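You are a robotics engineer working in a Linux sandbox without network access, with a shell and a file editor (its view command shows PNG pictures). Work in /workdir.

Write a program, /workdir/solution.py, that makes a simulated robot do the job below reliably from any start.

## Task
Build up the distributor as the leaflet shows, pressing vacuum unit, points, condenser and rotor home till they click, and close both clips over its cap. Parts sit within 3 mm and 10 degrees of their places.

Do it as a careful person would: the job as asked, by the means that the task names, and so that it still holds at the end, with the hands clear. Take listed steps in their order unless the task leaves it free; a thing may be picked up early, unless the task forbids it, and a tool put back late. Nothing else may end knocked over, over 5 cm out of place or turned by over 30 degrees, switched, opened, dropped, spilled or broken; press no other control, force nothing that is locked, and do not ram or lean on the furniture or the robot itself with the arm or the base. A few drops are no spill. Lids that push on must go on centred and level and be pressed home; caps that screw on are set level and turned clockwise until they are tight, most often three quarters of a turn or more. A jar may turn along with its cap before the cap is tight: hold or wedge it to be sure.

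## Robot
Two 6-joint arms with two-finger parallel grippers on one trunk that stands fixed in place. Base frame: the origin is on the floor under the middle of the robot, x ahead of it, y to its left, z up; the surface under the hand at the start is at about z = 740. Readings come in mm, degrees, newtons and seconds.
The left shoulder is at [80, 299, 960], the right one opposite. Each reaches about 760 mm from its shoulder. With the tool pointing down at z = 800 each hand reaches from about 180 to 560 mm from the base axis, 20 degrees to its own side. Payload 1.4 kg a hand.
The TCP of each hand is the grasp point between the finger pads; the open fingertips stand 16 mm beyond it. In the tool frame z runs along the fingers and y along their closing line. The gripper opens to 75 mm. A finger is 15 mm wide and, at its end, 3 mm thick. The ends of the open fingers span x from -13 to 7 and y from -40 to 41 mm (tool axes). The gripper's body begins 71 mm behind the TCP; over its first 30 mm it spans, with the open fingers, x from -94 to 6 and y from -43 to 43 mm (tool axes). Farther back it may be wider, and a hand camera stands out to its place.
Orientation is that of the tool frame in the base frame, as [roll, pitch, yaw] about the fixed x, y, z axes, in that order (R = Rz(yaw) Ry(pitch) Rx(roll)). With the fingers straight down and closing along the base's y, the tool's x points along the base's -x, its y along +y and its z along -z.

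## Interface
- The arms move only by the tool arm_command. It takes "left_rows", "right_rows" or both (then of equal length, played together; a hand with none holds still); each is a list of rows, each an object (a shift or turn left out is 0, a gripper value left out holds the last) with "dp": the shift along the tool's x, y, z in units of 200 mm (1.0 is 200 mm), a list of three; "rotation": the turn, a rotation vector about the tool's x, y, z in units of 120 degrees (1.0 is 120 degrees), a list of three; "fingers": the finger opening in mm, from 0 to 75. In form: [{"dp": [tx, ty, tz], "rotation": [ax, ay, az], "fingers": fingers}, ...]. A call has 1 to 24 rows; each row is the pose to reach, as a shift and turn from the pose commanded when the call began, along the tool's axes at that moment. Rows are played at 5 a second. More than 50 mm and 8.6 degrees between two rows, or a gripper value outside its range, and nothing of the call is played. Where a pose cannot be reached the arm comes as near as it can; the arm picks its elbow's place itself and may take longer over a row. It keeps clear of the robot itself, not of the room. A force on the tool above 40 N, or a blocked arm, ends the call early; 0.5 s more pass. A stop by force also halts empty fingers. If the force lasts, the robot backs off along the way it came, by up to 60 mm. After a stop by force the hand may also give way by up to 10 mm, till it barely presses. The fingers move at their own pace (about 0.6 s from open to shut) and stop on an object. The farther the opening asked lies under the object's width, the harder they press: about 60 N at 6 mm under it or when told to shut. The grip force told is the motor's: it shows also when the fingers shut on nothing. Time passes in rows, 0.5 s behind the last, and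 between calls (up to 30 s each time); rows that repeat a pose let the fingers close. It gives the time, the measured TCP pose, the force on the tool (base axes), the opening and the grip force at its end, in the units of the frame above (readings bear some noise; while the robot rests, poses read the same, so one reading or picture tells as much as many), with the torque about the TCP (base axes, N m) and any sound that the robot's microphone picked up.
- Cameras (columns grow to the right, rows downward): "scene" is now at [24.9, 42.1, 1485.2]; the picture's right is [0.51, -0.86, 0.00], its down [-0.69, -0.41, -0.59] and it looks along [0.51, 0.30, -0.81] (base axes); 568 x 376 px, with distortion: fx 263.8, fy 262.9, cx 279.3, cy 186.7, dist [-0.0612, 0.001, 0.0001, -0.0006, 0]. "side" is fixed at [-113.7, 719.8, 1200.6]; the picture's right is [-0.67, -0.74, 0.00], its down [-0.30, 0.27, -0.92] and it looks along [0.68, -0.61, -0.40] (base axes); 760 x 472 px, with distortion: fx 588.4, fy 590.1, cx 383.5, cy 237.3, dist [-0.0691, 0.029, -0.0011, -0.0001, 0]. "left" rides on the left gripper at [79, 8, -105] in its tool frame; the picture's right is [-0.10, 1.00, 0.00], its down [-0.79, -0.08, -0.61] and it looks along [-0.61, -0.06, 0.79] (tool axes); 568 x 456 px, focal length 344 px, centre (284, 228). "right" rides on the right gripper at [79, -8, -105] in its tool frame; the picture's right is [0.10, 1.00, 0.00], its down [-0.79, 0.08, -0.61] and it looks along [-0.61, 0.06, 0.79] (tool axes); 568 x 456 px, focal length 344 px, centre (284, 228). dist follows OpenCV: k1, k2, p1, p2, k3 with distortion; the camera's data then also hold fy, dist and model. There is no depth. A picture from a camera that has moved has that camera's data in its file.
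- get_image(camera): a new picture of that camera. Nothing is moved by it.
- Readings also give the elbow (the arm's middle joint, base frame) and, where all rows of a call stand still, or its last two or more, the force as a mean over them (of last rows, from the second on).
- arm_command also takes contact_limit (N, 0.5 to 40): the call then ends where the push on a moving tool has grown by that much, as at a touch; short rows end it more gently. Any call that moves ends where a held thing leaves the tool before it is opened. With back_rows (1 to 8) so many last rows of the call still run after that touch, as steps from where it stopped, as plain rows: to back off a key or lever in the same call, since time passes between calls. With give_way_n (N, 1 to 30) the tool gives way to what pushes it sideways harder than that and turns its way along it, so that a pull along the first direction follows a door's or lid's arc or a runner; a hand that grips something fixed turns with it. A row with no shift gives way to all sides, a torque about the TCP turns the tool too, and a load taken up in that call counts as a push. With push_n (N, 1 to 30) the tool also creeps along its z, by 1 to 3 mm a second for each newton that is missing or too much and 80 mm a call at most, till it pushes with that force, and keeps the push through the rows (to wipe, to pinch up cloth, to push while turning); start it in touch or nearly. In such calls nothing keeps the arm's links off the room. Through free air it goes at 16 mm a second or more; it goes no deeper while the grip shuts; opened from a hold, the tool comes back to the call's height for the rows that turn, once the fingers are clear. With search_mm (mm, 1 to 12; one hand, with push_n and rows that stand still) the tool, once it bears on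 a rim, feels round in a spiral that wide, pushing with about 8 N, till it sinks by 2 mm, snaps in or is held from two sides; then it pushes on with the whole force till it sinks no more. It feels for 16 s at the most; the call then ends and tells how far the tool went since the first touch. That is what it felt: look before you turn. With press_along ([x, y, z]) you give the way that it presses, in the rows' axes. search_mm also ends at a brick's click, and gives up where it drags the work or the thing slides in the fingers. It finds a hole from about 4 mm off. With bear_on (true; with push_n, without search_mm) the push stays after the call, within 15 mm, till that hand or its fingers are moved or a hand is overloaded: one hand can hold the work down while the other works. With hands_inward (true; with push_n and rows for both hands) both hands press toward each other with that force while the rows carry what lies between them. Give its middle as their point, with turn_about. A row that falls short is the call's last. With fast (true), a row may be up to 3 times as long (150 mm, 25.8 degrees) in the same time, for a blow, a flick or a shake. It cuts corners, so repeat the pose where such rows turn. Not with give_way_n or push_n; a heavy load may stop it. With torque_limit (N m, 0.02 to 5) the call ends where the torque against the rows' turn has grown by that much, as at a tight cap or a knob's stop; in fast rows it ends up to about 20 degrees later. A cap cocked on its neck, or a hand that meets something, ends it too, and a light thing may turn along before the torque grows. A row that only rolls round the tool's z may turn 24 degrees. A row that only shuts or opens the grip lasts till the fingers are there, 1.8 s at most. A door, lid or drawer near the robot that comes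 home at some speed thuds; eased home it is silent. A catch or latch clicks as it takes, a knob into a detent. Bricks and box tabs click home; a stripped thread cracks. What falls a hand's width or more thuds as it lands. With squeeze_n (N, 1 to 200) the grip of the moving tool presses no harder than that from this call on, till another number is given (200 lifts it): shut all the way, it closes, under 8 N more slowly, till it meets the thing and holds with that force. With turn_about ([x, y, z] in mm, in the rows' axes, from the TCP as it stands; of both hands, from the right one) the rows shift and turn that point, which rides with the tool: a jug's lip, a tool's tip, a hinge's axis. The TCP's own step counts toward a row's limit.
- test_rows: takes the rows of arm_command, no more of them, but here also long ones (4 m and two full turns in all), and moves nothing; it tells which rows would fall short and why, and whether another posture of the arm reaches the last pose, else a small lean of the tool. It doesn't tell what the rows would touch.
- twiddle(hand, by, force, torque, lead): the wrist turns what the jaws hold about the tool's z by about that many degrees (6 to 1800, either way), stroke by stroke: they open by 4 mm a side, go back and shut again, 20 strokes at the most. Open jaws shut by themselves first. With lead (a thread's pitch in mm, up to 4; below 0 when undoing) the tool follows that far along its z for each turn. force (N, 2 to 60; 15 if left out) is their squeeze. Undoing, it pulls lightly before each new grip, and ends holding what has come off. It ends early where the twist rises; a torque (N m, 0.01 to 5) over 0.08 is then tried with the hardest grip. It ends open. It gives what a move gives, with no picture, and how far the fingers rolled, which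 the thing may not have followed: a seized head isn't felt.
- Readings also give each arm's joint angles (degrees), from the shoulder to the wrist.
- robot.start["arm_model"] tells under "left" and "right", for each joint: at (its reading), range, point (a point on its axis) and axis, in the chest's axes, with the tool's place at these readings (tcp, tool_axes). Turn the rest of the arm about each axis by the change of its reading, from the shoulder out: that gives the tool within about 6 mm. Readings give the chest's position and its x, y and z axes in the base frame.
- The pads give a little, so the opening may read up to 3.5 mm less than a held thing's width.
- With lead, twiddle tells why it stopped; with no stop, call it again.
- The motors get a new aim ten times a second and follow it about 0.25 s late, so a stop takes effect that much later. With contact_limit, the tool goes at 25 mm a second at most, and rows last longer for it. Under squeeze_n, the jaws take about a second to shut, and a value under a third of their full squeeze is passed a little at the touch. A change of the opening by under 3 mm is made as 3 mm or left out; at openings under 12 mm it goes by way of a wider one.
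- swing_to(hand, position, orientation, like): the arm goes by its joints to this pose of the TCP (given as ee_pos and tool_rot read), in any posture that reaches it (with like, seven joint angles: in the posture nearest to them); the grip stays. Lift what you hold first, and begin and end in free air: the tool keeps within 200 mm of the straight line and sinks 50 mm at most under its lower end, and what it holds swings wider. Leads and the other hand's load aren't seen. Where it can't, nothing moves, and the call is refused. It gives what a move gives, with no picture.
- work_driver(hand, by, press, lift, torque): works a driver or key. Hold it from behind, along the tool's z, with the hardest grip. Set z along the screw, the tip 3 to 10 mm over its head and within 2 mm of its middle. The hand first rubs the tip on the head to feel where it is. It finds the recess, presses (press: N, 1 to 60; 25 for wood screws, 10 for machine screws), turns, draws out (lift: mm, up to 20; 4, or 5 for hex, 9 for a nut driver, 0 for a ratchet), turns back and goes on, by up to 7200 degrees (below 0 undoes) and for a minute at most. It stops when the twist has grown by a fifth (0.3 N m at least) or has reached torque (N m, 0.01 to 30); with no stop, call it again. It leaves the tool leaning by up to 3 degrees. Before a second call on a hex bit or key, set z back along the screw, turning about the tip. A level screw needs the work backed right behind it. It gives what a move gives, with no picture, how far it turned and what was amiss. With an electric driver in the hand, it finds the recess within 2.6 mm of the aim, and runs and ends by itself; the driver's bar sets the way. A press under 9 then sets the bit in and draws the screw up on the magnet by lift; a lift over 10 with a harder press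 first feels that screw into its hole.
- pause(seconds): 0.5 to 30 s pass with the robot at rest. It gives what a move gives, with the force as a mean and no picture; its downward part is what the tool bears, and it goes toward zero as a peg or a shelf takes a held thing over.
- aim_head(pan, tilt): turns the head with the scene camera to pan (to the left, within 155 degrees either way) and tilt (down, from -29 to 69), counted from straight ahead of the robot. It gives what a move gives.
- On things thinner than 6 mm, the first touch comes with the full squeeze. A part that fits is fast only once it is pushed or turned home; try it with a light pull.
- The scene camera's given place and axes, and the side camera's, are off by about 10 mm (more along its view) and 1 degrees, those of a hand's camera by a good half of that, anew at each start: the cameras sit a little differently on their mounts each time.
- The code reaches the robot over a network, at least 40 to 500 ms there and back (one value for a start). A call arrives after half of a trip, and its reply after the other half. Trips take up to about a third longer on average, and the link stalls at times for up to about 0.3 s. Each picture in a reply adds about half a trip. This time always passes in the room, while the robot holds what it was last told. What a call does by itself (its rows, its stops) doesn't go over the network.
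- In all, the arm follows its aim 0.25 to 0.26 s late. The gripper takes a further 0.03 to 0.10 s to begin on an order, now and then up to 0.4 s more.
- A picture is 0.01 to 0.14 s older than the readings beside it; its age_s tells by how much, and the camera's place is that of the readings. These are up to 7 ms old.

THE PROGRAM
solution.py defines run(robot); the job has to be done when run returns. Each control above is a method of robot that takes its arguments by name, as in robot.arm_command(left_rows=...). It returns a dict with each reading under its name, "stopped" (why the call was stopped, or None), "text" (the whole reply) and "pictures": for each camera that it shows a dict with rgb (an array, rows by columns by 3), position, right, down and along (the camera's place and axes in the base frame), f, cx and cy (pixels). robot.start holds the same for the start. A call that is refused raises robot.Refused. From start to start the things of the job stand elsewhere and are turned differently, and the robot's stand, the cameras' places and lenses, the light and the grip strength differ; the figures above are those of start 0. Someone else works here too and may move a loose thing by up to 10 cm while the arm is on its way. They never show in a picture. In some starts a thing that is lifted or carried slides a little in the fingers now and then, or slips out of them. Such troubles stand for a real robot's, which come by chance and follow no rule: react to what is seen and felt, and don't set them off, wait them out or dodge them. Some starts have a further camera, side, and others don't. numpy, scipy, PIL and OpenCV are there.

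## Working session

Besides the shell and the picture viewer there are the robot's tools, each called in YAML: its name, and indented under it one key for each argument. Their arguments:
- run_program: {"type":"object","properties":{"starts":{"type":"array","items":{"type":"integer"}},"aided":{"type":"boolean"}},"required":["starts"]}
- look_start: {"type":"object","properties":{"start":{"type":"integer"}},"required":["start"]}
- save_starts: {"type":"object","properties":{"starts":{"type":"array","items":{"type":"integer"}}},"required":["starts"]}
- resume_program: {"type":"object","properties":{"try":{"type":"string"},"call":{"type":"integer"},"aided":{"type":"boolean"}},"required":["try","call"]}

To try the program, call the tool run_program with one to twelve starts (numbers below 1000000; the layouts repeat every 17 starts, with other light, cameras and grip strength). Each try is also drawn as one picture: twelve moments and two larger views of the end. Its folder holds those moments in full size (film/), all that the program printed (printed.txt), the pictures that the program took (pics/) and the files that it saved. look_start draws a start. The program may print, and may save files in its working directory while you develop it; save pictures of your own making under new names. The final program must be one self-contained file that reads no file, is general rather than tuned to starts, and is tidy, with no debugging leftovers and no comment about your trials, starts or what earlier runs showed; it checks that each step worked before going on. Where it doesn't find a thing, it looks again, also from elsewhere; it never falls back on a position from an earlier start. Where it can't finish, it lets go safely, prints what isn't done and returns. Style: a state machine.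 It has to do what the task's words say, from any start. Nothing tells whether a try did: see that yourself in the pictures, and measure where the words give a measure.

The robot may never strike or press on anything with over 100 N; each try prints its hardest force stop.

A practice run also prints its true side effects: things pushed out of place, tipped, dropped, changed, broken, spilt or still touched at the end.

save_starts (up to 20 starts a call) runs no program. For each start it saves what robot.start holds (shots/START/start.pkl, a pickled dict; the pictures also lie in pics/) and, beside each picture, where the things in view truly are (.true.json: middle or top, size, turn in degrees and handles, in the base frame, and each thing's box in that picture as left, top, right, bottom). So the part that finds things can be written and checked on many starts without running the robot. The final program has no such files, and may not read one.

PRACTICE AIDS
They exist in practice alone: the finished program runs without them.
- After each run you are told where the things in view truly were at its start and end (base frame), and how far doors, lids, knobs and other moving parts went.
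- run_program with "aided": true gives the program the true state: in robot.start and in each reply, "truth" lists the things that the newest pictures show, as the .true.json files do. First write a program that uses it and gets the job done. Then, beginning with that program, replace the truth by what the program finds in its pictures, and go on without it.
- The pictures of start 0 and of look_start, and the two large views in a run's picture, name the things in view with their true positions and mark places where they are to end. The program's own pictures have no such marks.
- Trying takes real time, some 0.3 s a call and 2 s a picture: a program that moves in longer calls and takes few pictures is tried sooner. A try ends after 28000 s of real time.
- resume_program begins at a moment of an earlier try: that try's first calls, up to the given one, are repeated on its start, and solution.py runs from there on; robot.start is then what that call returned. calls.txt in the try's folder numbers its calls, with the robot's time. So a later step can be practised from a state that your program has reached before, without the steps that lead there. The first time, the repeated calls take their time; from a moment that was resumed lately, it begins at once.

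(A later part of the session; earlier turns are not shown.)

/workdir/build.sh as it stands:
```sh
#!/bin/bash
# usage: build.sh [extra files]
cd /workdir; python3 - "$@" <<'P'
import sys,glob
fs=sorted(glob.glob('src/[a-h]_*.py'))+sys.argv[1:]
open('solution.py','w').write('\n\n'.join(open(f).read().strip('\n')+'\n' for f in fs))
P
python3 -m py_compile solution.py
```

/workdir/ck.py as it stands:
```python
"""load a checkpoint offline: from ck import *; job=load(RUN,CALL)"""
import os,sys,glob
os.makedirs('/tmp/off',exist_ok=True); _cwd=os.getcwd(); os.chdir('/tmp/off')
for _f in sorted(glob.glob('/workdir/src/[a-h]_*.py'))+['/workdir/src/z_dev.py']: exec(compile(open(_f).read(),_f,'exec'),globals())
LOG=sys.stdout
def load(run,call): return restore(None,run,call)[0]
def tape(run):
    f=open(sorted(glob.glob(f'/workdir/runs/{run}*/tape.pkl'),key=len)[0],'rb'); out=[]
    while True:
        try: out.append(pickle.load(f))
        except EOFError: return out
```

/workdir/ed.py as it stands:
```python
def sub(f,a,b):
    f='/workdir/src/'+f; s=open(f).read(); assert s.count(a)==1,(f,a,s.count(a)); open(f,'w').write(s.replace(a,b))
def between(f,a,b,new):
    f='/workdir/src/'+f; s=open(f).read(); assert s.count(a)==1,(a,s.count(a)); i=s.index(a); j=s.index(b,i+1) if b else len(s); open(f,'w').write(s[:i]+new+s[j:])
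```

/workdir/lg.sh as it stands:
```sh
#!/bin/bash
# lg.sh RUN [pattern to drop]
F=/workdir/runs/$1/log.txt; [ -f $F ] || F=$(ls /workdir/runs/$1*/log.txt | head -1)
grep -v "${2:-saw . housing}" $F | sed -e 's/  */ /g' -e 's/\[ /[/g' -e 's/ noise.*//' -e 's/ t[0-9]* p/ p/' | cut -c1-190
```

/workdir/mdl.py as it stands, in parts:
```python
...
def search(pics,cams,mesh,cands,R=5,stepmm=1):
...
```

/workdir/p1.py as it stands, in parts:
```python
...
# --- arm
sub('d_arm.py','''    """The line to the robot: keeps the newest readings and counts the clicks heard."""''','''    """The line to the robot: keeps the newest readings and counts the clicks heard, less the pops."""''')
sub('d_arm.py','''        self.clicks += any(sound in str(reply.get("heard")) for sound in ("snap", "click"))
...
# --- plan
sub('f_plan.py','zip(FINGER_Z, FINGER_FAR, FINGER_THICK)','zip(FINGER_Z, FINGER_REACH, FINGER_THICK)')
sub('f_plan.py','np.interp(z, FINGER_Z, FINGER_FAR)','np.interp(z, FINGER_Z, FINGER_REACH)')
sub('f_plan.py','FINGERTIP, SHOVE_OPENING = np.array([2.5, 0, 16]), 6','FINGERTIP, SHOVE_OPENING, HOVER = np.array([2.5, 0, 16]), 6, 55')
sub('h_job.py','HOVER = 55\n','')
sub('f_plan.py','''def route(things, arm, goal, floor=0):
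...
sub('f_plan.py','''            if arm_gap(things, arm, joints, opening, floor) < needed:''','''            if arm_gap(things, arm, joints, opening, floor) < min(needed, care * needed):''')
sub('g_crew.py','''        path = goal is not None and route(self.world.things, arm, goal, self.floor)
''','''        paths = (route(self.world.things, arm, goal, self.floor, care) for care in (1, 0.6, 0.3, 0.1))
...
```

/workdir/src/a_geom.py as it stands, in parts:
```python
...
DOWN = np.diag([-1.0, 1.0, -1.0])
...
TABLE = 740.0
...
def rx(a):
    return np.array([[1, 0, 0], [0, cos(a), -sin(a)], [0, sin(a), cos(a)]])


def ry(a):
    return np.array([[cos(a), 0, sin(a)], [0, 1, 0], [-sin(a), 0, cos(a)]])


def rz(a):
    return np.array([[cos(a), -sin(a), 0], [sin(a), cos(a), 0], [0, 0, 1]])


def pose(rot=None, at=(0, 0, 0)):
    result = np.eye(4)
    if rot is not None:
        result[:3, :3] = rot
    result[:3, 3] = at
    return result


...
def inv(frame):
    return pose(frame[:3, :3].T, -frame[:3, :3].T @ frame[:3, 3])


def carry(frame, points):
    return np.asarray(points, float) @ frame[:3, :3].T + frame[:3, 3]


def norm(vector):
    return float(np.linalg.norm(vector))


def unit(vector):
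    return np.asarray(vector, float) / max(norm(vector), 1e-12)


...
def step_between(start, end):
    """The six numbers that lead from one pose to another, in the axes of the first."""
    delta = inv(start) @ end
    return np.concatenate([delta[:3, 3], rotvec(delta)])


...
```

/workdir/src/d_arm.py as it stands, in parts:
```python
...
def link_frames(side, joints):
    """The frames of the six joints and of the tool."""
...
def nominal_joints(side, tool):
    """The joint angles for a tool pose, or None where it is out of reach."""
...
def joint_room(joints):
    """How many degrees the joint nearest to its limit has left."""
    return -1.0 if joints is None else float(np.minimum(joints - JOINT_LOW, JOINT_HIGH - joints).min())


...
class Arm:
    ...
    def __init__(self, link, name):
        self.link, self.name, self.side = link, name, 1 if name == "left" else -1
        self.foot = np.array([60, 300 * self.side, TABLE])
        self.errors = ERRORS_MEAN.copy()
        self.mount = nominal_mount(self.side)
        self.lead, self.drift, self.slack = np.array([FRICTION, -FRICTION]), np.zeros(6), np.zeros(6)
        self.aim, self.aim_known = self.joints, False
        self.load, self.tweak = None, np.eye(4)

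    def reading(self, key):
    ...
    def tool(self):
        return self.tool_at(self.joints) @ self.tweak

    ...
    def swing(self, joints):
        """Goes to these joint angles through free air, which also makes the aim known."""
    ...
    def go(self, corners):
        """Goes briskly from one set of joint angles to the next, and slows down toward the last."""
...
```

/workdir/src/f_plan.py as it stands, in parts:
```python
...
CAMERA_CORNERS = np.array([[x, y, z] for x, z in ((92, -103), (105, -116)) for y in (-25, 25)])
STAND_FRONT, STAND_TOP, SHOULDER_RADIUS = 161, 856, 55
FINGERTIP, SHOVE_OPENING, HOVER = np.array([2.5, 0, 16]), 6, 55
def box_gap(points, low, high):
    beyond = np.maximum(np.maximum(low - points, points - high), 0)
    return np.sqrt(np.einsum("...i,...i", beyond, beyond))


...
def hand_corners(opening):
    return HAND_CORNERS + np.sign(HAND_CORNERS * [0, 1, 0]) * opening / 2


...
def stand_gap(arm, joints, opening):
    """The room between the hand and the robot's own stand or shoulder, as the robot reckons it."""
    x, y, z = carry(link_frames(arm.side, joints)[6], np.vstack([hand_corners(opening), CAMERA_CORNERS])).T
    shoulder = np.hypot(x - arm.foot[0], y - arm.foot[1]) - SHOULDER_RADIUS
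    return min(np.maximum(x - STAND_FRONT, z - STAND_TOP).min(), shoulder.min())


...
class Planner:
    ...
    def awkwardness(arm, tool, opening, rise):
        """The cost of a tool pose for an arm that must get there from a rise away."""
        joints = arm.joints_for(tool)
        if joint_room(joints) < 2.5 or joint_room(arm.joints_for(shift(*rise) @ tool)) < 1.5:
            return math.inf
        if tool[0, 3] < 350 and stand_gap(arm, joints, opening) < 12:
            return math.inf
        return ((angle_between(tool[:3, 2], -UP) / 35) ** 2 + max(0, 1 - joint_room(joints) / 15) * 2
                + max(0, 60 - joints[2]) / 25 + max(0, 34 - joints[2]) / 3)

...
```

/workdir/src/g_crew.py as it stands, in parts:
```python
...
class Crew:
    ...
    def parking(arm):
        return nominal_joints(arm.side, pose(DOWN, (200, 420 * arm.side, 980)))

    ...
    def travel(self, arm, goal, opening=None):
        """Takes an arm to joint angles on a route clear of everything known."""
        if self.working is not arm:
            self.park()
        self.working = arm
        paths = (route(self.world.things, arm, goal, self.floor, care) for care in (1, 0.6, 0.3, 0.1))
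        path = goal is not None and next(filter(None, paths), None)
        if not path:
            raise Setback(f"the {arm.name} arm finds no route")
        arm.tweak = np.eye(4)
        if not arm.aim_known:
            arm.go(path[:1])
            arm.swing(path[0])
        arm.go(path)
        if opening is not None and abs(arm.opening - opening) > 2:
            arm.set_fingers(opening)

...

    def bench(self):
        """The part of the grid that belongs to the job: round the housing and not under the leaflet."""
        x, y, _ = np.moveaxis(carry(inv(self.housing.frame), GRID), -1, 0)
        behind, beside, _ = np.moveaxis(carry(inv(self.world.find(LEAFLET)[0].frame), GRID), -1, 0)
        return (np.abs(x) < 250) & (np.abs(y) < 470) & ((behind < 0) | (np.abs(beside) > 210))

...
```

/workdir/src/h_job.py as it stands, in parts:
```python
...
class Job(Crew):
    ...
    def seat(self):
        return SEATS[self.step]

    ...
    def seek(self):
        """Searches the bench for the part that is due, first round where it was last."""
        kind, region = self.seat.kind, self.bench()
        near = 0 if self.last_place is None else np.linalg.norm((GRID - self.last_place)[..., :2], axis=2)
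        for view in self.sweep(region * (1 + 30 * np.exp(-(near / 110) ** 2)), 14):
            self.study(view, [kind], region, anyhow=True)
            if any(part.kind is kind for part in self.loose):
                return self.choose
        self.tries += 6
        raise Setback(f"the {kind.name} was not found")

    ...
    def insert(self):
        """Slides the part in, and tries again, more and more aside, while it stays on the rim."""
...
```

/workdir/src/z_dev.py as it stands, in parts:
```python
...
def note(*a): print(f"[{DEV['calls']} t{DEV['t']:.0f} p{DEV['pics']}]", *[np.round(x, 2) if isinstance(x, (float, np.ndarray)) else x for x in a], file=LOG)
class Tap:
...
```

```bash
cd /workdir && cat > exp/e13.py <<'E'
def run(robot):
    import re, random
    tap = Tap(robot); job = Job(tap); rnd = random.Random(1); out = []
    for arm in sorted(job.arms, key=lambda arm: -arm.side * arm.tool[1, 3]): arm.swing(job.parking(arm))
    def probe(arm, rot, a, b):
        start = link_frames(arm.side, arm.aim)[6]
        ps = [p for p in np.linspace(a, b, 60) if joint_room(nominal_joints(arm.side, pose(rot, p))) > 1]
        if len(ps) < 8: return
        ps = np.linspace(ps[0], ps[-1], 22)
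        if any(joint_room(nominal_joints(arm.side, pose(rot, p))) < 0.5 for p in ps): return
        q0 = nominal_joints(arm.side, pose(rot, ps[0]))
        mid = link_frames(arm.side, (arm.aim + q0) / 2)[6]; mid[2, 3] = max(mid[2, 3], 900)
        rows = []
        for T in [mid] + [pose(rot, p) for p in ps]:
            w = step_between(start, T); rows.append(dict(dp=(w[:3] / 200).tolist(), rotation=(w[3:] / 120).tolist()))
        try: r = tap.test_rows(**{arm.name + '_rows': rows})
        except robot.Refused as e: note('refused', e); return
        out.append((arm.side, rot, ps, r['text'])); note(ps[0], ps[-1], r['text'][:300])
    while len(out) < 900:
        arm = rnd.choice(job.arms); rot = rz(rnd.uniform(0, 360)) @ ry(rnd.uniform(-52, 52)) @ rx(rnd.gauss(0, 8)) @ DOWN
        y = rnd.uniform(-150, 420) * arm.side; k = rnd.random()
        if k < 0.7: z = rnd.uniform(745, 860); probe(arm, rot, (420, y, z), (150, y, z))
        elif k < 0.85: x = rnd.uniform(130, 260); probe(arm, rot, (x, y, 1000), (x, y, 760))
        else: z = rnd.uniform(760, 1000); x = rnd.uniform(200, 450); probe(arm, rot, (x, 0, z), (x, -420 * arm.side, z))
    pickle.dump(out, open('probes.pkl', 'wb')); print(len(out))
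E
./build.sh src/z_dev.py exp/e13.py; ./lg.sh 048_start42 | awk '{c=substr($1,2)+0; if (c>=490 && c<=497 || c>=745 && c<=752) print}' | cut -c1-250; cat > /tmp/t.py <<'E'
import sys; sys.path.insert(0,'/workdir')
from ck import *
T=tape('048_start42')
for i in (495,496,749,750,751):
    n,k,r=T[i]
    print(i,n, r.get('right_joint angles'), r.get('right_ee_pos'), r.get('right_tool_rot'), r.get('left_ee_pos'), r.get('left_tool_rot'), r.get('right_elbow'))
E
python3 /tmp/t.py
```

```text
[492 p109] held weight 0.67 -0.05 0.99 vs prior [-0.98 0.7 -0.04 0.25 1.17 -0.07] open 44.9
[493 p109] glide [-0.8 -0.6 -0.7] lag [0.3 0.6 0.4 -0.7 0.4 -0.5]
[494 p109] glide [2. 1.8 3.8] lag [0.1 1.1 0.3 -0.1 -0.3 0.1]
[496 p109] TEXT None None [] ["right hand out of reach, approached as far as the arm can: row 12 (row 12: the arm would meet the robot's body; short by 4.0 mm and 0.0 degrees)"]
[496 p109] SETBACK set_down the right arm was stopped: out of reach
[496 p109] STATE recover 
[497 p109] STATE choose 
[497 p109] STATE approach weight left tilt 0/-1 w15.3 cost 1.3 final True firm True shoved False from [337.35 -81.31 744.3 ] to [406.87 74.22 845.72]
[751 p180] TEXT None None [] ['right hand out of reach, approached as far as the arm can: row 7 (row 7: the arm would meet the other arm; short by 3.0 mm and 0.0 degrees)']
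[751 p180] SETBACK seek the right arm was stopped: out of reach
[751 p180] STATE recover 
[751 p180] STATE choose 
[751 p180] STATE seek 
495 arm_command [56.0, 31.0, 0.0, 131.6, -2.1, 136.7, 71.1] [329.9, -65.2, 759.6] [171.8, 49.2, 152.7] [198.5, 419.7, 981.6] [179.7, 0.1, -179.8] [147.0, -171.1, 1186.0]
496 arm_command [58.2, 28.9, 0.0, 131.5, 2.3, 137.1, 74.2] [317.9, -60.1, 768.5] [171.6, 48.9, 152.6] [198.5, 419.7, 981.6] [179.7, 0.1, -179.8] [138.0, -173.8, 1190.9]
749 swing_to [-33.5, -11.8, 0.0, 114.9, 76.6, 89.9, -33.6] [199.4, -420.9, 980.6] [-179.9, 0.3, -179.9] [200.2, 421.9, 980.0] [179.4, 0.2, -179.8] [32.0, -280.9, 1218.2]
750 arm_command [66.0, 27.2, 0.0, 83.3, 41.2, 89.1, -1.1] [247.6, 127.0, 933.0] [179.7, 28.3, -112.8] [200.0, 421.9, 979.9] [179.4, 0.2, -179.8] [117.0, -171.0, 1195.0]
751 arm_command [83.0, 33.6, 0.0, 77.7, 35.5, 89.2, 4.6] [116.3, 207.9, 921.6] [176.2, 33.0, -102.4] [199.9, 421.9, 979.9] [179.4, 0.2, -179.8] [80.2, -135.0, 1179.9]
```

run_program:
  starts: [4]
  aided: true

```text
start 4: the program ran to its end; ended at 133 s after 902 calls; force stops 0; side effects: none; picture: runs/049_start4/film.png
truly, at the start (base frame, mm): breaker plate middle [256.0, 61.0, 749.0], turned 56.0 degrees; distributor shaft middle [355.0, -79.0, 762.0], turned 32.0 degrees; advance weight middle [384.0, -300.0, 744.0], turned 70.0 degrees; advance weight middle [406.0, -226.0, 744.0], turned -147.0 degrees; distributor cap middle [649.0, -316.0, 790.0], turned 119.0 degrees; vacuum unit middle [395.0, 190.0, 763.0], turned -72.0 degrees; breaker points middle [419.0, 285.0, 747.0], turned 0.0 degrees; condenser middle [521.0, 125.0, 748.0], turned 48.0 degrees; rotor middle [343.0, 54.0, 749.0], turned -88.0 degrees; right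 spring clip middle [463.0, -56.0, 812.0], turned to 75.0 degrees (shut 0.0, open 75.0); left spring clip middle [463.0, 107.0, 812.0], turned to 75.0 degrees (shut 0.0, open 75.0); distributor leaflet middle [682.0, 48.0, 873.0], turned -85.0 degrees
truly, at the end (base frame, mm): breaker plate middle [256.0, 61.0, 749.0], turned 56.0 degrees; distributor shaft middle [355.0, -79.0, 762.0], turned 32.0 degrees; advance weight middle [384.0, -300.0, 744.0], turned 70.0 degrees; advance weight middle [406.0, -226.0, 744.0], turned -147.0 degrees; distributor cap middle [649.0, -316.0, 790.0], turned 119.0 degrees; vacuum unit middle [395.0, 190.0, 763.0], turned -72.0 degrees; breaker points middle [419.0, 285.0, 747.0], turned 0.0 degrees; condenser middle [521.0, 125.0, 748.0], turned 48.0 degrees; rotor middle [343.0, 54.0, 749.0], turned -88.0 degrees; jerky middle [358.0, 580.0, 750.0], turned 0.0 degrees; brass thrust washer middle [348.0, -585.0, 744.0], turned -90.0 degrees; zinc anode middle [348.0, -660.0, 747.0], turned -90.0 degrees; smoked cheese middle [513.0, 580.0, 751.0], turned 0.0 degrees; green gift box inner wall middle [423.0, 694.0, 741.0], turned to -0.0 degrees (shut 90.0, open 0.0); new propeller middle [473.0, -650.0, 757.0], turned -90.0 degrees; left spring clip middle [463.0, 107.0, 812.0], turned to 75.0 degrees (shut 0.0, open 75.0)
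truly, parts that move: right spring clip turns from 0 (shut) to 75 (open) degrees: 75 at the start, 75 to 75 on the way, 75 at the end; left spring clip turns from 0 (shut) to 75 (open) degrees: 75 at the start, 75 to 75 on the way, 75 at the end; green gift box inner wall turns from 90 (shut) to 0 (open) degrees: -0 at the start, -0 to -0 on the way, -0 at the end
900
```

```bash
cd /workdir && head -30 runs/049_start4/log.txt | cut -c1-420; python3 - <<'E'
import pickle,re,collections
P=pickle.load(open('/workdir/runs/049_start4/probes.pkl','rb'))
c=collections.Counter()
for s,rot,ps,t in P:
    m=re.search(r'row (\d+): ([^;]*);',t); c[(m[2], min(int(m[1]),3)) if m else t[:60]]+=1
for k,v in c.most_common(): print(v,k)
E
```

```text
[3 t3 p0] [420.   -91.73 747.57] [150.   -91.73 747.57] left hand would fall short: row 16, 17, 18, 19, 20, 21, 22, 23 (row 16: the arm would meet the robot's body; short by 7.0 mm and 0.0 degrees; no clear posture reaches the last pose from here)
[4 t3 p0] [420.   -26.54 748.34] [150.   -26.54 748.34] left hand would fall short: row 14, 15, 16, 17, 18, 19, 20, 21, 22, 23 (row 14: the arm would meet the robot's body; short by 7.0 mm and 0.0 degrees; no clear posture reaches the last pose from here)
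[5 t3 p0] [253.79 235.8  926.78] [253.79 235.8  760.  ] every row is in reach
[6 t3 p0] [351.36 375.65 817.38] [150.   375.65 817.38] left hand would fall short: row 9, 10, 11, 12, 13, 14, 15, 16, 17, 18, 19, 20, 21, 22, 23 (row 9: the arm would meet the robot's body; short by 11.0 mm and 0.0 degrees; no clear posture reaches the last pose from here)
[7 t3 p0] [ 420.   -383.77  840.45] [ 150.   -383.77  840.45] right hand would fall short: row 19, 20, 21, 22, 23 (row 19: the arm would meet the robot's body; short by 6.0 mm and 0.0 degrees; no clear posture reaches the last pose from here)
[8 t3 p0] [ 195.69  353.01 1000.  ] [195.69 353.01 760.  ] left hand would fall short: row 13, 14, 15, 16, 17, 18, 19, 20, 21, 22, 23 (row 13: the arm would meet the robot's body; short by 11.0 mm and 0.0 degrees; no clear posture reaches the last pose from here)
[9 t3 p0] [ 420.   -200.44  819.42] [ 218.64 -200.44  819.42] every row is in reach
[10 t3 p0] [420.   110.38 805.65] [150.   110.38 805.65] right hand would fall short: row 17, 18, 19, 20, 21, 22, 23 (row 17: the arm would meet the robot's body; short by 5.0 mm and 0.0 degrees; no clear posture reaches the last pose from here)
[11 t3 p0] [194.54  17.86 959.32] [194.54  17.86 760.  ] left hand would fall short: row 12, 13, 14, 15, 16, 17, 18, 19, 20, 21, 22, 23 (row 12: the arm would meet the robot's body; short by 10.0 mm and 0.0 degrees; no clear posture reaches the last pose from here)
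[12 t3 p0] [252.27   0.   882.43] [ 252.27 -185.08  882.43] every row is in reach
[13 t3 p0] [204.92 406.88 824.93] [150.   406.88 824.93] left hand would fall short: row 2, 3, 4, 5, 6, 7, 8, 9, 10, 11, 12, 13, 14, 15, 16, 17, 18, 19, 20, 21, 22, 23 (row 2: the arm would meet the robot's body; short by 51.0 mm and 52.0 degrees; no clear posture reaches the last pose from here)
[14 t3 p0] [420.   -75.09 781.94] [150.   -75.09 781.94] right hand would fall short: row 18, 19, 20, 21, 22, 23 (row 18: the arm would meet the robot's body; short by 4.0 mm and 0.0 degrees; no clear posture reaches the last pose from here)
[15 t3 p0] [434.82   0.   834.49] [434.82 156.61 834.49] every row is in reach
[16 t3 p0] [ 310.17 -140.06  784.9 ] [ 150.   -140.06  784.9 ] right hand would fall short: row 17, 18, 19, 20, 21, 22, 23 (row 17: the arm would meet the robot's body; short by 6.0 mm and 0.0 degrees; no clear posture reaches the last pose from here)
[17 t3 p0] [387.97 187.1  852.86] [150.   187.1  852.86] left hand would fall short: row 11, 12, 13, 14, 15, 16, 17, 18, 19, 20, 21, 22, 23 (row 11: the arm would meet the robot's body; short by 10.0 mm and 0.0 degrees; no clear posture reaches the last pose from here)
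[18 t3 p0] [ 420.   -362.82  768.1 ] [ 236.95 -362.82  768.1 ] right hand would fall short: row 21, 22, 23 (row 21: the arm would meet the robot's body; short by 4.0 mm and 0.0 degrees; no clear posture reaches the last pose from here; it does with the tool turned by [-9.0, 29.0, 0.0] degrees about the base axes)
[19 t3 p0] [420.    72.97 775.65] [346.78  72.97 775.65] every row is in reach
[20 t3 p0] [291.86 241.65 858.33] [150.   241.65 858.33] left hand would fall short: row 16, 17, 18, 19, 20, 21, 22, 23 (row 16: the arm would meet the robot's body; short by 9.0 mm and 0.0 degrees; no clear posture reaches the last pose from here)
[21 t3 p0] [346.78 -74.18 806.89] [273.56 -74.18 806.89] left hand would fall short: row 15, 16, 17, 18, 19, 20, 21, 22, 23 (row 15: the arm would meet the robot's body; short by 5.0 mm and 0.0 degrees; no clear posture reaches the last pose from here; it does with the tool turned by [-25.0, 12.0, -12.0] degrees about the base axes)
[22 t3 p0] [310.17  90.56 753.42] [150.    90.56 753.42] right hand would fall short: row 15, 16, 17, 18, 19, 20, 21, 22, 23 (row 15: the arm would meet the robot's body; short by 6.0 mm and 0.0 degrees; no clear posture reaches the last pose from here)
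[23 t3 p0] [420.    65.48 770.73] [150.    65.48 770.73] left hand would fall short: row 18, 19, 20, 21, 22, 23 (row 18: the arm would meet the robot's body; short by 8.0 mm and 0.0 degrees; no clear posture reaches the last pose from here)
[24 t3 p0] [420.    18.46 758.15] [150.    18.46 758.15] left hand would fall short: row 14, 15, 16, 17, 18, 19, 20, 21, 22, 23 (row 14: the arm would meet the robot's body; short by 15.0 mm and 0.0 degrees; no clear posture reaches the last pose from here)
[25 t3 p0] [420.   141.71 840.  ] [150.   141.71 840.  ] right hand would fall short: row 13, 14, 15, 16, 17, 18, 19, 20, 21, 22, 23 (row 13: the arm would meet the robot's body; short by 15.0 mm and 0.0 degrees; no clear posture reaches the last pose from here)
[26 t3 p0] [420.   184.47 796.85] [150.   184.47 796.85] left hand would fall short: row 19, 20, 21, 22, 23 (row 19: the arm would meet the robot's body; short by 6.0 mm and 0.0 degrees; no clear posture reaches the last pose from here)
[27 t3 p0] [420.   309.7  839.11] [150.   309.7  839.11] left hand would fall short: row 19, 20, 21, 22, 23 (row 19: the arm would meet the robot's body; short by 15.0 mm and 0.0 degrees; no clear posture reaches the last pose from here)
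[28 t3 p0] [372.05   0.   890.3 ] [372.05 199.32 890.3 ] every row is in reach
[29 t3 p0] [291.86 103.62 858.09] [150.   103.62 858.09] right hand would fall short: row 15, 16, 17, 18, 19, 20, 21, 22, 23 (row 15: the arm would meet the robot's body; short by 6.0 mm and 0.0 degrees; no clear posture reaches the last pose from here)
[30 t3 p0] [410.85 -43.16 856.16] [150.   -43.16 856.16] right hand would fall short: row 20, 21, 22, 23 (row 20: the arm would meet the robot's body; short by 8.0 mm and 0.0 degrees; no clear posture reaches the last pose from here)
[31 t3 p0] [420.    54.74 843.8 ] [150.    54.74 843.8 ] left hand would fall short: row 18, 19, 20, 21, 22, 23 (row 18: the arm would meet the robot's body; short by 13.0 mm and 0.0 degrees; no clear posture reaches the last pose from here)
[32 t3 p0] [420.   374.03 847.78] [150.   374.03 847.78] left hand would fall short: row 19, 20, 21, 22, 23 (row 19: the arm would meet the robot's body; short by 12.0 mm and 0.0 degrees; no clear posture reaches the last pose from here)
697 ("the arm would meet the robot's body", 3)
146 every row is in reach
40 ("the arm would meet the robot's body", 2)
13 ('joint 6 at its end (1 is at the shoulder)', 2)
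3 ("the arm would meet the robot's body", 1)
1 ('the arm would meet the other arm', 3)
```

```bash
cd /workdir && cat > t57.py <<'E'
from ck import *
import re
os.chdir('/workdir')
P=pickle.load(open('runs/049_start4/probes.pkl','rb'))
B=[];OK=[]
for s,rot,ps,t in P:
    m=re.search(r'row (\d+): ([^;]*); short by ([\d.]+) mm and ([\d.]+)',t)
    if not m: OK+=[(s,pose(rot,p)) for p in ps[::4]]; continue
    k=int(m[1])-2
    if k<1 or 'body' not in m[2] or float(m[4])>0.5: continue
    d=unit(ps[1]-ps[0]); sh=min(float(m[3]),norm(ps[1]-ps[0]))
    B.append((s,pose(rot,ps[k]-d*sh),d)); OK+=[(s,pose(rot,p)) for p in ps[:k][::3]]
class A:
    def __init__(s,side): s.side=side; s.foot=np.array([60,300*side,TABLE])
if __name__=='__main__':
    g=np.array([stand_gap(A(s),nominal_joints(s,T),75) for s,T,d in B])
    print(len(B),np.percentile(g,[0,1,5,25,50,75,90,95,99,100]))
    for (s,T,d),x in sorted(zip(B,g),key=lambda z:-z[1])[:110:2]:
        print(s,(T[:3,3]*[1,s,1]).round(),d.round(),'x-dir in tool',(T[0,:3]).round(2),'up in tool',T[2,:3].round(2),round(x,1))
E
python3 t57.py
```

```text
697 [-62.19 -25.68 -14.17  -0.72   2.74   4.07   5.55   6.88  20.17  64.89]
-1 [356.  97. 750.] [-1.  0.  0.] x-dir in tool [ 0.57 -0.38  0.73] up in tool [ 0.76 -0.09 -0.64] 64.9
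-1 [336. -67. 773.] [-1.  0.  0.] x-dir in tool [ 0.61 -0.45  0.65] up in tool [ 0.75  0.05 -0.66] 42.5
-1 [329. 149. 774.] [-1.  0.  0.] x-dir in tool [ 0.6  -0.42  0.68] up in tool [ 0.59 -0.34 -0.74] 36.2
1 [314.  69. 763.] [-1.  0.  0.] x-dir in tool [0.51 0.66 0.56] up in tool [ 0.75 -0.02 -0.66] 24.4
1 [214. 201. 812.] [ 0.  0. -1.] x-dir in tool [-0.94 -0.06  0.35] up in tool [-0.35 -0.   -0.94] 19.5
-1 [ 304. -103.  814.] [-1.  0.  0.] x-dir in tool [ 0.75 -0.14  0.64] up in tool [ 0.64 -0.07 -0.77] 16.5
-1 [142. 214. 947.] [ 0.  0. -1.] x-dir in tool [ 0.81 -0.56 -0.18] up in tool [-0.23 -0.02 -0.97] 12.3
-1 [ 288. -116.  756.] [-1.  0.  0.] x-dir in tool [0.94 0.01 0.34] up in tool [ 0.33 -0.24 -0.91] 11.9
-1 [226.  50. 783.] [-1.  0.  0.] x-dir in tool [ 0.79 -0.44 -0.43] up in tool [-0.46  0.05 -0.89] 11.5
1 [ 244. -144.  807.] [-1.  0.  0.] x-dir in tool [ 0.93  0.36 -0.1 ] up in tool [-0.12  0.02 -0.99] 10.5
1 [208. -15. 766.] [-1.  0.  0.] x-dir in tool [ 0.69  0.35 -0.63] up in tool [-0.66 -0.06 -0.75] 10.3
-1 [160. 226. 935.] [ 0.  0. -1.] x-dir in tool [-0.35  0.93  0.16] up in tool [-0.29  0.05 -0.96] 10.2
-1 [251. 314. 828.] [-1.  0.  0.] x-dir in tool [0.53 0.83 0.15] up in tool [ 0.03  0.16 -0.99] 9.3
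-1 [240.  86. 806.] [ 0.  0. -1.] x-dir in tool [ 0.85 -0.51 -0.13] up in tool [-0.19 -0.06 -0.98] 8.5
-1 [235.  66. 781.] [-1.  0.  0.] x-dir in tool [ 0.26 -0.96 -0.14] up in tool [-0.39  0.03 -0.92] 8.1
-1 [ 219. -100.  808.] [-1.  0.  0.] x-dir in tool [ 0.14 -0.98 -0.14] up in tool [-0.35  0.08 -0.93] 7.8
1 [240. 412. 803.] [-1.  0.  0.] x-dir in tool [ 0.54 -0.83 -0.12] up in tool [-0.28 -0.04 -0.96] 7.6
-1 [231. 228. 851.] [-1.  0.  0.] x-dir in tool [-0.98 -0.17  0.12] up in tool [-0.14  0.07 -0.99] 7.1
1 [245. 315. 842.] [-1.  0.  0.] x-dir in tool [-0.95 -0.27  0.14] up in tool [-0.15  0.01 -0.99] 6.7
1 [223. 282. 807.] [-1.  0.  0.] x-dir in tool [ 0.42  0.88 -0.22] up in tool [-0.35 -0.06 -0.94] 6.6
-1 [204. 184. 833.] [-1.  0.  0.] x-dir in tool [-0.88 -0.47  0.07] up in tool [-0.15  0.13 -0.98] 6.4
-1 [212. -67. 833.] [-1.  0.  0.] x-dir in tool [-0.62 -0.77  0.17] up in tool [-0.28  0.01 -0.96] 6.3
1 [233.  86. 818.] [-1.  0.  0.] x-dir in tool [-0.01  0.99  0.13] up in tool [ 0.06  0.13 -0.99] 6.2
-1 [ 220. -137.  834.] [-1.  0.  0.] x-dir in tool [ 0.09 -0.99  0.08] up in tool [-0.09 -0.09 -0.99] 6.1
1 [239.  95. 780.] [-1.  0.  0.] x-dir in tool [ 0.51  0.81 -0.3 ] up in tool [-0.27 -0.18 -0.95] 6.1
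1 [225.  92. 830.] [-1.  0.  0.] x-dir in tool [-0.41 -0.89  0.19] up in tool [-0.02 -0.2  -0.98] 6.0
-1 [222. 202. 770.] [-1.  0.  0.] x-dir in tool [-0.14 -0.99 -0.1 ] up in tool [ 0.6 -0.  -0.8] 5.9
1 [220. 108. 790.] [-1.  0.  0.] x-dir in tool [-0.11  0.99 -0.13] up in tool [ 0.11 -0.12 -0.99] 5.9
1 [227. 110. 786.] [-1.  0.  0.] x-dir in tool [-0.02  1.   -0.02] up in tool [-0.33 -0.03 -0.94] 5.9
1 [221. 175. 749.] [-1.  0.  0.] x-dir in tool [-0.04  0.99 -0.11] up in tool [ 0.67 -0.05 -0.74] 5.8
1 [223. 315. 820.] [-1.  0.  0.] x-dir in tool [-0.04 -1.   -0.02] up in tool [ 0.21  0.01 -0.98] 5.8
1 [223. 334. 767.] [-1.  0.  0.] x-dir in tool [ 0.01 -1.   -0.09] up in tool [-0.47  0.07 -0.88] 5.8
-1 [ 210. -104.  858.] [-1.  0.  0.] x-dir in tool [ 0.06 -1.    0.04] up in tool [ 0.08 -0.04 -1.  ] 5.7
1 [219. 187. 832.] [-1.  0.  0.] x-dir in tool [0.05 1.   0.01] up in tool [ 0.09  0.01 -1.  ] 5.7
1 [218. 288. 850.] [-1.  0.  0.] x-dir in tool [ 0.02 -1.    0.08] up in tool [ 0.32 -0.07 -0.94] 5.6
1 [222. 169. 826.] [-1.  0.  0.] x-dir in tool [-0.52  0.84  0.18] up in tool [-0.13  0.14 -0.98] 5.5
1 [222.  72. 841.] [ 0.  0. -1.] x-dir in tool [0.15 0.99 0.05] up in tool [ 0.22  0.02 -0.98] 5.5
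1 [224.  78. 826.] [-1.  0.  0.] x-dir in tool [-0.13  0.99  0.1 ] up in tool [-0.36  0.04 -0.93] 5.4
-1 [186. -38. 824.] [-1.  0.  0.] x-dir in tool [-0.97  0.07  0.22] up in tool [-0.21  0.15 -0.97] 5.4
1 [ 199. -126.  860.] [-1.  0.  0.] x-dir in tool [ 0.65  0.5  -0.56] up in tool [-0.65 -0.01 -0.76] 5.3
-1 [228. 152. 804.] [-1.  0.  0.] x-dir in tool [-0.04 -1.   -0.01] up in tool [ 0.7  -0.03 -0.71] 5.3
1 [ 256. -142.  810.] [-1.  0.  0.] x-dir in tool [ 0.92  0.39 -0.01] up in tool [-0.01 -0.02 -1.  ] 5.3
1 [228. 159. 774.] [-1.  0.  0.] x-dir in tool [-0.18  0.98 -0.01] up in tool [-0.75 -0.14 -0.64] 5.2
-1 [240. 414. 752.] [-1.  0.  0.] x-dir in tool [ 0.24  0.96 -0.14] up in tool [-0.63  0.04 -0.78] 5.2
1 [227. 295. 797.] [-1.  0.  0.] x-dir in tool [ 0.18  0.97 -0.13] up in tool [-0.08 -0.12 -0.99] 5.2
1 [219. 220. 764.] [-1.  0.  0.] x-dir in tool [-0.07 -0.99 -0.13] up in tool [ 0.05  0.13 -0.99] 5.1
1 [211.  64. 831.] [-1.  0.  0.] x-dir in tool [-0.24 -0.96 -0.16] up in tool [ 0.36  0.07 -0.93] 5.1
-1 [208. 397. 835.] [-1.  0.  0.] x-dir in tool [ 0.4   0.79 -0.46] up in tool [-0.56 -0.19 -0.81] 5.1
-1 [228. 341. 826.] [ 0.  0. -1.] x-dir in tool [-0.06  1.    0.03] up in tool [-0.76 -0.02 -0.65] 5.0
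1 [212. 207. 857.] [-1.  0.  0.] x-dir in tool [-0.19  0.93  0.31] up in tool [-0.53  0.17 -0.83] 5.0
-1 [224. -20. 809.] [-1.  0.  0.] x-dir in tool [-0.56 -0.82  0.09] up in tool [-0.07 -0.06 -1.  ] 5.0
-1 [266. -40. 790.] [-1.  0.  0.] x-dir in tool [ 0.86 -0.48 -0.15] up in tool [-0.24 -0.12 -0.96] 5.0
1 [223. 246. 782.] [-1.  0.  0.] x-dir in tool [-0.09 -0.99 -0.07] up in tool [ 0.42  0.03 -0.91] 5.0
1 [222. -31. 784.] [-1.  0.  0.] x-dir in tool [-0.2   0.98 -0.08] up in tool [-0.08 -0.1  -0.99] 5.0
1 [222. 308. 818.] [-1.  0.  0.] x-dir in tool [ 0.17  0.98 -0.03] up in tool [-0.39  0.04 -0.92] 4.9
```

```bash
cd /workdir && cat > t58.py <<'E'
from t57 import *
def bx(p): x,z=p[0]-161,p[2]-856; return math.hypot(max(x,0),max(z,0))+min(max(x,z),0)
rows=[]
for s,T,d in B:
    q=nominal_joints(s,T); F=link_frames(s,q); g=stand_gap(A(s),q,75)
    rows.append((g,s,T,[bx(F[3,:3,3]),bx(F[4,:3,3]),bx(carry(T,(-44,0,-135))),bx(carry(T,(-44,0,-105)))],[math.hypot(*(p[:2]-[60,300*s])) for p in (F[3,:3,3],F[4,:3,3])],inv(T)))
for g,s,T,b,sh,I in sorted(rows,key=lambda r:-r[0])[:32]:
    e=carry(T,(-44,0,-130)); edge=carry(I,(161,e[1],min(856,e[2])))
    print(round(g,1),s,(T[:3,3]*[1,s,1]).round(),np.round(b),np.round(sh),'edge in tool',edge.round(),T[0,:3].round(2))
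b=np.array([r[3] for r in rows]); print(np.sort(b,axis=0)[:12])
E
python3 t58.py
```

```text
64.9 -1 [356.  97. 750.] [56. 48. 71. 93.] [278. 296.] edge in tool [ -87.   28. -185.] [ 0.57 -0.38  0.73]
43.8 -1 [335. -85. 747.] [57. 42. 63. 82.] [519. 493.] edge in tool [ -79.   36. -173.] [ 0.53 -0.54  0.65]
42.5 -1 [336. -67. 773.] [79. 39. 60. 79.] [478. 462.] edge in tool [ -82.   28. -171.] [ 0.61 -0.45  0.65]
41.0 -1 [335.  69. 755.] [76. 40. 59. 78.] [313. 318.] edge in tool [ -87.   23. -169.] [ 0.69 -0.36  0.63]
36.2 -1 [329. 149. 774.] [82. 33. 50. 71.] [191. 224.] edge in tool [ -76.   23. -166.] [ 0.6  -0.42  0.68]
31.7 1 [325. 187. 778.] [86. 37. 56. 74.] [235. 238.] edge in tool [ -79.  -31. -166.] [0.59 0.53 0.61]
24.4 1 [314.  69. 763.] [73. 38. 56. 72.] [386. 360.] edge in tool [ -74.  -38. -163.] [0.51 0.66 0.56]
20.0 -1 [180. 294. 888.] [274. 200. 169. 139.] [168. 153.] edge in tool [-50.  -2.  34.] [ 0.27 -0.94 -0.21]
19.5 1 [214. 201. 812.] [199. 132. 108.  90.] [149. 170.] edge in tool [ 34.   3. -60.] [-0.94 -0.06  0.35]
18.2 -1 [311.  35. 808.] [101.  32.  38.  57.] [382. 364.] edge in tool [ -70.   20. -154.] [ 0.58 -0.5   0.64]
16.5 -1 [ 304. -103.  814.] [131.  58.  41.  44.] [419. 430.] edge in tool [ -83.    6. -124.] [ 0.75 -0.14  0.64]
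13.6 1 [242. 136. 795.] [200. 139. 114.  92.] [224. 226.] edge in tool [-66. -69. -46.] [ 0.67  0.7  -0.24]
12.3 -1 [142. 214. 947.] [337. 263. 233. 204.] [114. 114.] edge in tool [ 34. -12.  86.] [ 0.81 -0.56 -0.18]
12.3 1 [238. 242. 788.] [193. 128. 106.  87.] [185. 183.] edge in tool [-38. -76. -61.] [ 0.29  0.95 -0.09]
11.9 -1 [ 288. -116.  756.] [108.  47.  41.  50.] [376. 402.] edge in tool [ -84.    0. -141.] [0.94 0.01 0.34]
11.8 1 [151. 230. 890.] [213. 148. 122.  97.] [221. 186.] edge in tool [-84.  56. -17.] [0.42 0.87 0.25]
11.5 -1 [226.  50. 783.] [201. 139. 111.  86.] [327. 315.] edge in tool [-83.  35. -37.] [ 0.79 -0.44 -0.43]
11.2 1 [175. 282. 923.] [294. 221. 190. 161.] [171. 160.] edge in tool [-79. -33.  49.] [-0.23  0.97 -0.01]
10.5 1 [ 244. -144.  807.] [204. 136. 107.  81.] [474. 476.] edge in tool [-86. -22. -39.] [ 0.93  0.36 -0.1 ]
10.5 -1 [231. 126. 777.] [182. 128. 106.  88.] [228. 231.] edge in tool [-46.  79. -64.] [ 0.38 -0.88 -0.27]
10.3 1 [208. -15. 766.] [190. 136. 109.  84.] [391. 370.] edge in tool [-88. -32. -41.] [ 0.69  0.35 -0.63]
10.2 -1 [132. 189. 920.] [304. 231. 199. 170.] [118. 125.] edge in tool [ 18. -21.  66.] [ 0.83 -0.56  0.03]
10.2 -1 [160. 226. 935.] [325. 251. 221. 192.] [120. 117.] edge in tool [16. -6. 77.] [-0.35  0.93  0.16]
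9.7 -1 [247. 164. 812.] [203. 139. 113.  90.] [187. 203.] edge in tool [-53.  67. -45.] [ 0.5  -0.86  0.03]
9.3 -1 [251. 314. 828.] [210. 141. 114.  90.] [136. 148.] edge in tool [-72. -55. -39.] [0.53 0.83 0.15]
8.5 -1 [243. 392. 858.] [241. 178. 155. 136.] [155. 183.] edge in tool [ 53. -57. -29.] [-0.74  0.55  0.39]
8.5 -1 [240.  86. 806.] [205. 137. 109.  83.] [265. 268.] edge in tool [-78.  35. -38.] [ 0.85 -0.51 -0.13]
8.3 1 [218.  10. 770.] [192. 139. 113.  89.] [350. 336.] edge in tool [-87. -45. -41.] [ 0.7   0.43 -0.57]
8.1 -1 [235.  66. 781.] [184. 128. 105.  86.] [268. 283.] edge in tool [-41.  75. -62.] [ 0.26 -0.96 -0.14]
8.0 1 [303. -62. 761.] [81. 36. 50. 63.] [511. 479.] edge in tool [ -82.  -27. -153.] [0.73 0.52 0.44]
7.8 -1 [ 219. -100.  808.] [206. 144. 117.  94.] [405. 424.] edge in tool [-23.  62. -37.] [ 0.14 -0.98 -0.14]
7.8 1 [214. 149. 854.] [188. 122. 102.  84.] [182. 176.] edge in tool [-82.  69. -70.] [-0.1  -0.99 -0.1 ]
[[55.6  20.1  15.81 32.27]
 [57.21 30.12 32.36 41.43]
 [72.7  31.12 36.41 44.14]
 [75.26 32.18 36.91 46.71]
 [75.81 32.19 37.08 48.29]
 [79.36 32.68 37.77 48.7 ]
 [80.99 32.98 38.34 48.83]
 [81.81 33.66 38.59 49.21]
 [82.01 35.18 38.78 49.26]
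 [86.34 36.16 39.86 49.45]
 [86.35 36.31 40.29 49.52]
 [88.48 37.25 40.62 50.04]]
```

```bash
cd /workdir && cp -r src src_bak6 && cat > /tmp/e.py <<'E'
import sys; sys.path.insert(0,'/workdir')
from ed import *
sub('f_plan.py','''    """The room between the hand and the robot's own stand or shoulder, as the robot reckons it."""
    x, y, z = carry(link_frames(arm.side, joints)[6], np.vstack([hand_corners(opening), CAMERA_CORNERS])).T
    shoulder = np.hypot(x - arm.foot[0], y - arm.foot[1]) - SHOULDER_RADIUS
    return min(np.maximum(x - STAND_FRONT, z - STAND_TOP).min(), shoulder.min())
''','''    """The room that hand and wrist have to the robot's stand and shoulders, and to where it has refused to go on."""
    frames = link_frames(arm.side, joints)
    x, y, z = carry(frames[6], np.vstack([hand_corners(opening), CAMERA_CORNERS])).T
    shoulders = np.hypot(x - arm.foot[0], np.abs(y) - abs(arm.foot[1])) - SHOULDER_RADIUS
    wrist = np.vstack([frames[3:5, :3, 3], carry(frames[6], (-44, 0, -135))])
    wrist = box_gap(wrist, -math.inf, (STAND_FRONT, math.inf, STAND_TOP)) - WRIST_RADII
    return min(np.maximum(x - STAND_FRONT, z - STAND_TOP).min(), shoulders.min(), wrist.min(),
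               *(2 * np.abs(joints - barred).max() for barred in arm.barred))
''')
sub('f_plan.py','STAND_FRONT, STAND_TOP, SHOULDER_RADIUS = 161, 856, 55','STAND_FRONT, STAND_TOP, SHOULDER_RADIUS, WRIST_RADII = 161, 856, 55, np.array([54, 42, 38])')
sub('f_plan.py','if tool[0, 3] < 350 and','if tool[0, 3] < 400 and')
sub('d_arm.py','self.load, self.tweak = None, np.eye(4)','self.load, self.tweak, self.barred = None, np.eye(4), []')
sub('d_arm.py','''                self.aim, self.aim_known = self.joints, False
                raise''','''                self.aim, self.aim_known = self.joints, False
                self.barred += [self.aim] * ("would meet" in reply["text"])
                raise''')
sub('g_crew.py','''            arm.go(path[:1])
            arm.swing(path[0])
''','''            arm.go(path[:1])
            with contextlib.suppress(Setback):
                arm.swing(path[0])
''')
sub('g_crew.py','def bench(self):','def bench(self, depth=250):')
sub('g_crew.py','(np.abs(x) < 250)','(np.abs(x) < depth)')
sub('h_job.py','kind, region = self.seat.kind, self.bench()','kind, region = self.seat.kind, self.bench(240 + 12 * self.tries)')
E
python3 /tmp/e.py; sed -i 's/def __init__(s,side): s.side=side;/def __init__(s,side): s.barred=[]; s.side=side;/' t57.py; python3 t57.py | head -14; sed -n 90,140p src/z_dev.py
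```

```text
697 [-62.19 -25.68 -14.73  -0.97   2.65   3.95   5.26   6.15  11.24  19.99]
-1 [180. 294. 888.] [ 0.  0. -1.] x-dir in tool [ 0.27 -0.94 -0.21] up in tool [-0.02  0.21 -0.98] 20.0
1 [242. 136. 795.] [-1.  0.  0.] x-dir in tool [ 0.67  0.7  -0.24] up in tool [-0.47  0.15 -0.87] 13.6
1 [238. 242. 788.] [-1.  0.  0.] x-dir in tool [ 0.29  0.95 -0.09] up in tool [-0.42  0.04 -0.91] 12.3
-1 [226.  50. 783.] [-1.  0.  0.] x-dir in tool [ 0.79 -0.44 -0.43] up in tool [-0.46  0.05 -0.89] 11.5
1 [ 244. -144.  807.] [-1.  0.  0.] x-dir in tool [ 0.93  0.36 -0.1 ] up in tool [-0.12  0.02 -0.99] 10.5
1 [208. -15. 766.] [-1.  0.  0.] x-dir in tool [ 0.69  0.35 -0.63] up in tool [-0.66 -0.06 -0.75] 10.3
-1 [160. 226. 935.] [ 0.  0. -1.] x-dir in tool [-0.35  0.93  0.16] up in tool [-0.29  0.05 -0.96] 10.2
-1 [251. 314. 828.] [-1.  0.  0.] x-dir in tool [0.53 0.83 0.15] up in tool [ 0.03  0.16 -0.99] 9.3
-1 [240.  86. 806.] [ 0.  0. -1.] x-dir in tool [ 0.85 -0.51 -0.13] up in tool [-0.19 -0.06 -0.98] 8.5
-1 [235.  66. 781.] [-1.  0.  0.] x-dir in tool [ 0.26 -0.96 -0.14] up in tool [-0.39  0.03 -0.92] 8.1
1 [214. 149. 854.] [-1.  0.  0.] x-dir in tool [-0.1  -0.99 -0.1 ] up in tool [ 0.65  0.02 -0.76] 7.8
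1 [227.  42. 845.] [-1.  0.  0.] x-dir in tool [0.83 0.54 0.13] up in tool [ 0.31 -0.26 -0.91] 7.5
-1 [222.  69. 790.] [-1.  0.  0.] x-dir in tool [ 0.04 -0.99 -0.1 ] up in tool [-0.73  0.04 -0.68] 6.8
        r = memo[id(o)] = object.__new__(globals()[o['@class']]); vars(r).update({k: thaw(v, memo) for k, v in o.items() if k != '@class'}); return r
    return o
os.makedirs('ck', exist_ok=True)
def checkpoint(job, state):
    rd = {k: v for k, v in job.link.readings.items() if k != 'pictures'}
    pickle.dump((freeze(job, {}), state.__name__, {k: DEV[k] for k in ('calls', 'pics')}, rd), open(f"ck/{DEV['calls']}.pkl", 'wb'))
def restore(robot, run, call):
    import glob
    frozen, name, dev, rd = pickle.load(open((glob.glob(f'/workdir/runs/{run}/ck/{call}.pkl') or glob.glob(f'/workdir/runs/{run}*/ck/{call}.pkl'))[0], 'rb')); DEV.update(dev)
    job = thaw(frozen, {}); job.link.robot = robot; job.link.readings = rd
    for k, v in vars(Job(type('R', (), dict(start=rd)))).items(): vars(job).setdefault(k, v)
    for a in job.arms:
        for k, v in vars(Arm(job.link, a.name)).items(): vars(a).setdefault(k, v)
    if not job.clips:
        job.clips = dict(zip((1, -1), job.world.find(CLIP)))
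        for c in job.clips.values(): c.doubt = np.diag(CLIP_SPREAD ** 2)
    if job.move: vars(job.move).setdefault('part', job.part); vars(job.move.grasp).setdefault('shifted', False); vars(job.move).setdefault('shoved', False)
    return job, getattr(job, {'approach': 'choose', 'close_clips': 'choose', 'finish': 'choose'}.get(name, name))
def describe(job, state):
    m = job.move; txt = ''
    if state.__name__ in ('approach', 'line_up', 'set_down') and m:
        tl = lambda F: round(angle_between((F @ m.grasp.tool)[:3, 2], -UP) * -np.sign((F @ m.grasp.tool)[2, 0]))
        txt = f"{job.part.kind.name} {m.arm.name} tilt {tl(job.part.frame)}/{tl(m.goal)} w{m.grasp.width} cost {m.cost:.1f} final {m.final} firm {m.grasp.firm} shoved {m.shoved} from {job.part.middle} to {m.goal[:3, 3]}"
    note('STATE', state.__name__, txt)

def gallery(job, n=5):
    """extra close views of the assembly"""
    used = []
    def worth(arm, joints):
        cam = arm.tool_at(joints) @ arm.mount; d = unit(cam[:3, 3] - point)
        return min([angle_between(d, u) for u in used] + [50]) / 8
    for k in range(n):
        point = carry(job.housing.frame, (-25 if job.step == 1 else 0, 0, 65 if job.step < 3 else 90))
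        v = job.look_at(point, 175 if k % 2 == 0 else 210, None, worth) or job.look_at(point, 240, None, worth)
        if v:
            used.append(unit(v.camera[:3, 3] - point))
            for t in [job.housing] + job.seated: job.world.track(v, t)

_track = World.track
def track(s, view, thing):
    ok = _track(s, view, thing)
    if not ok:
        fit = s.fit(view, thing)
        if fit and fit.slide().shown >= 0.12: fit.settle(); note('  NOT SEEN', thing.kind.name, f'{fit.support:.2f} {fit.colour:.2f} {fit.shown:.2f}'); shot(fit, 'not')
    return ok
World.track = track

_ca = Crew.clip_angle
def clip_angle(s, view, side):
    a = _ca(s, view, side); note('  CLIP', side, a); return a
Crew.clip_angle = clip_angle
```

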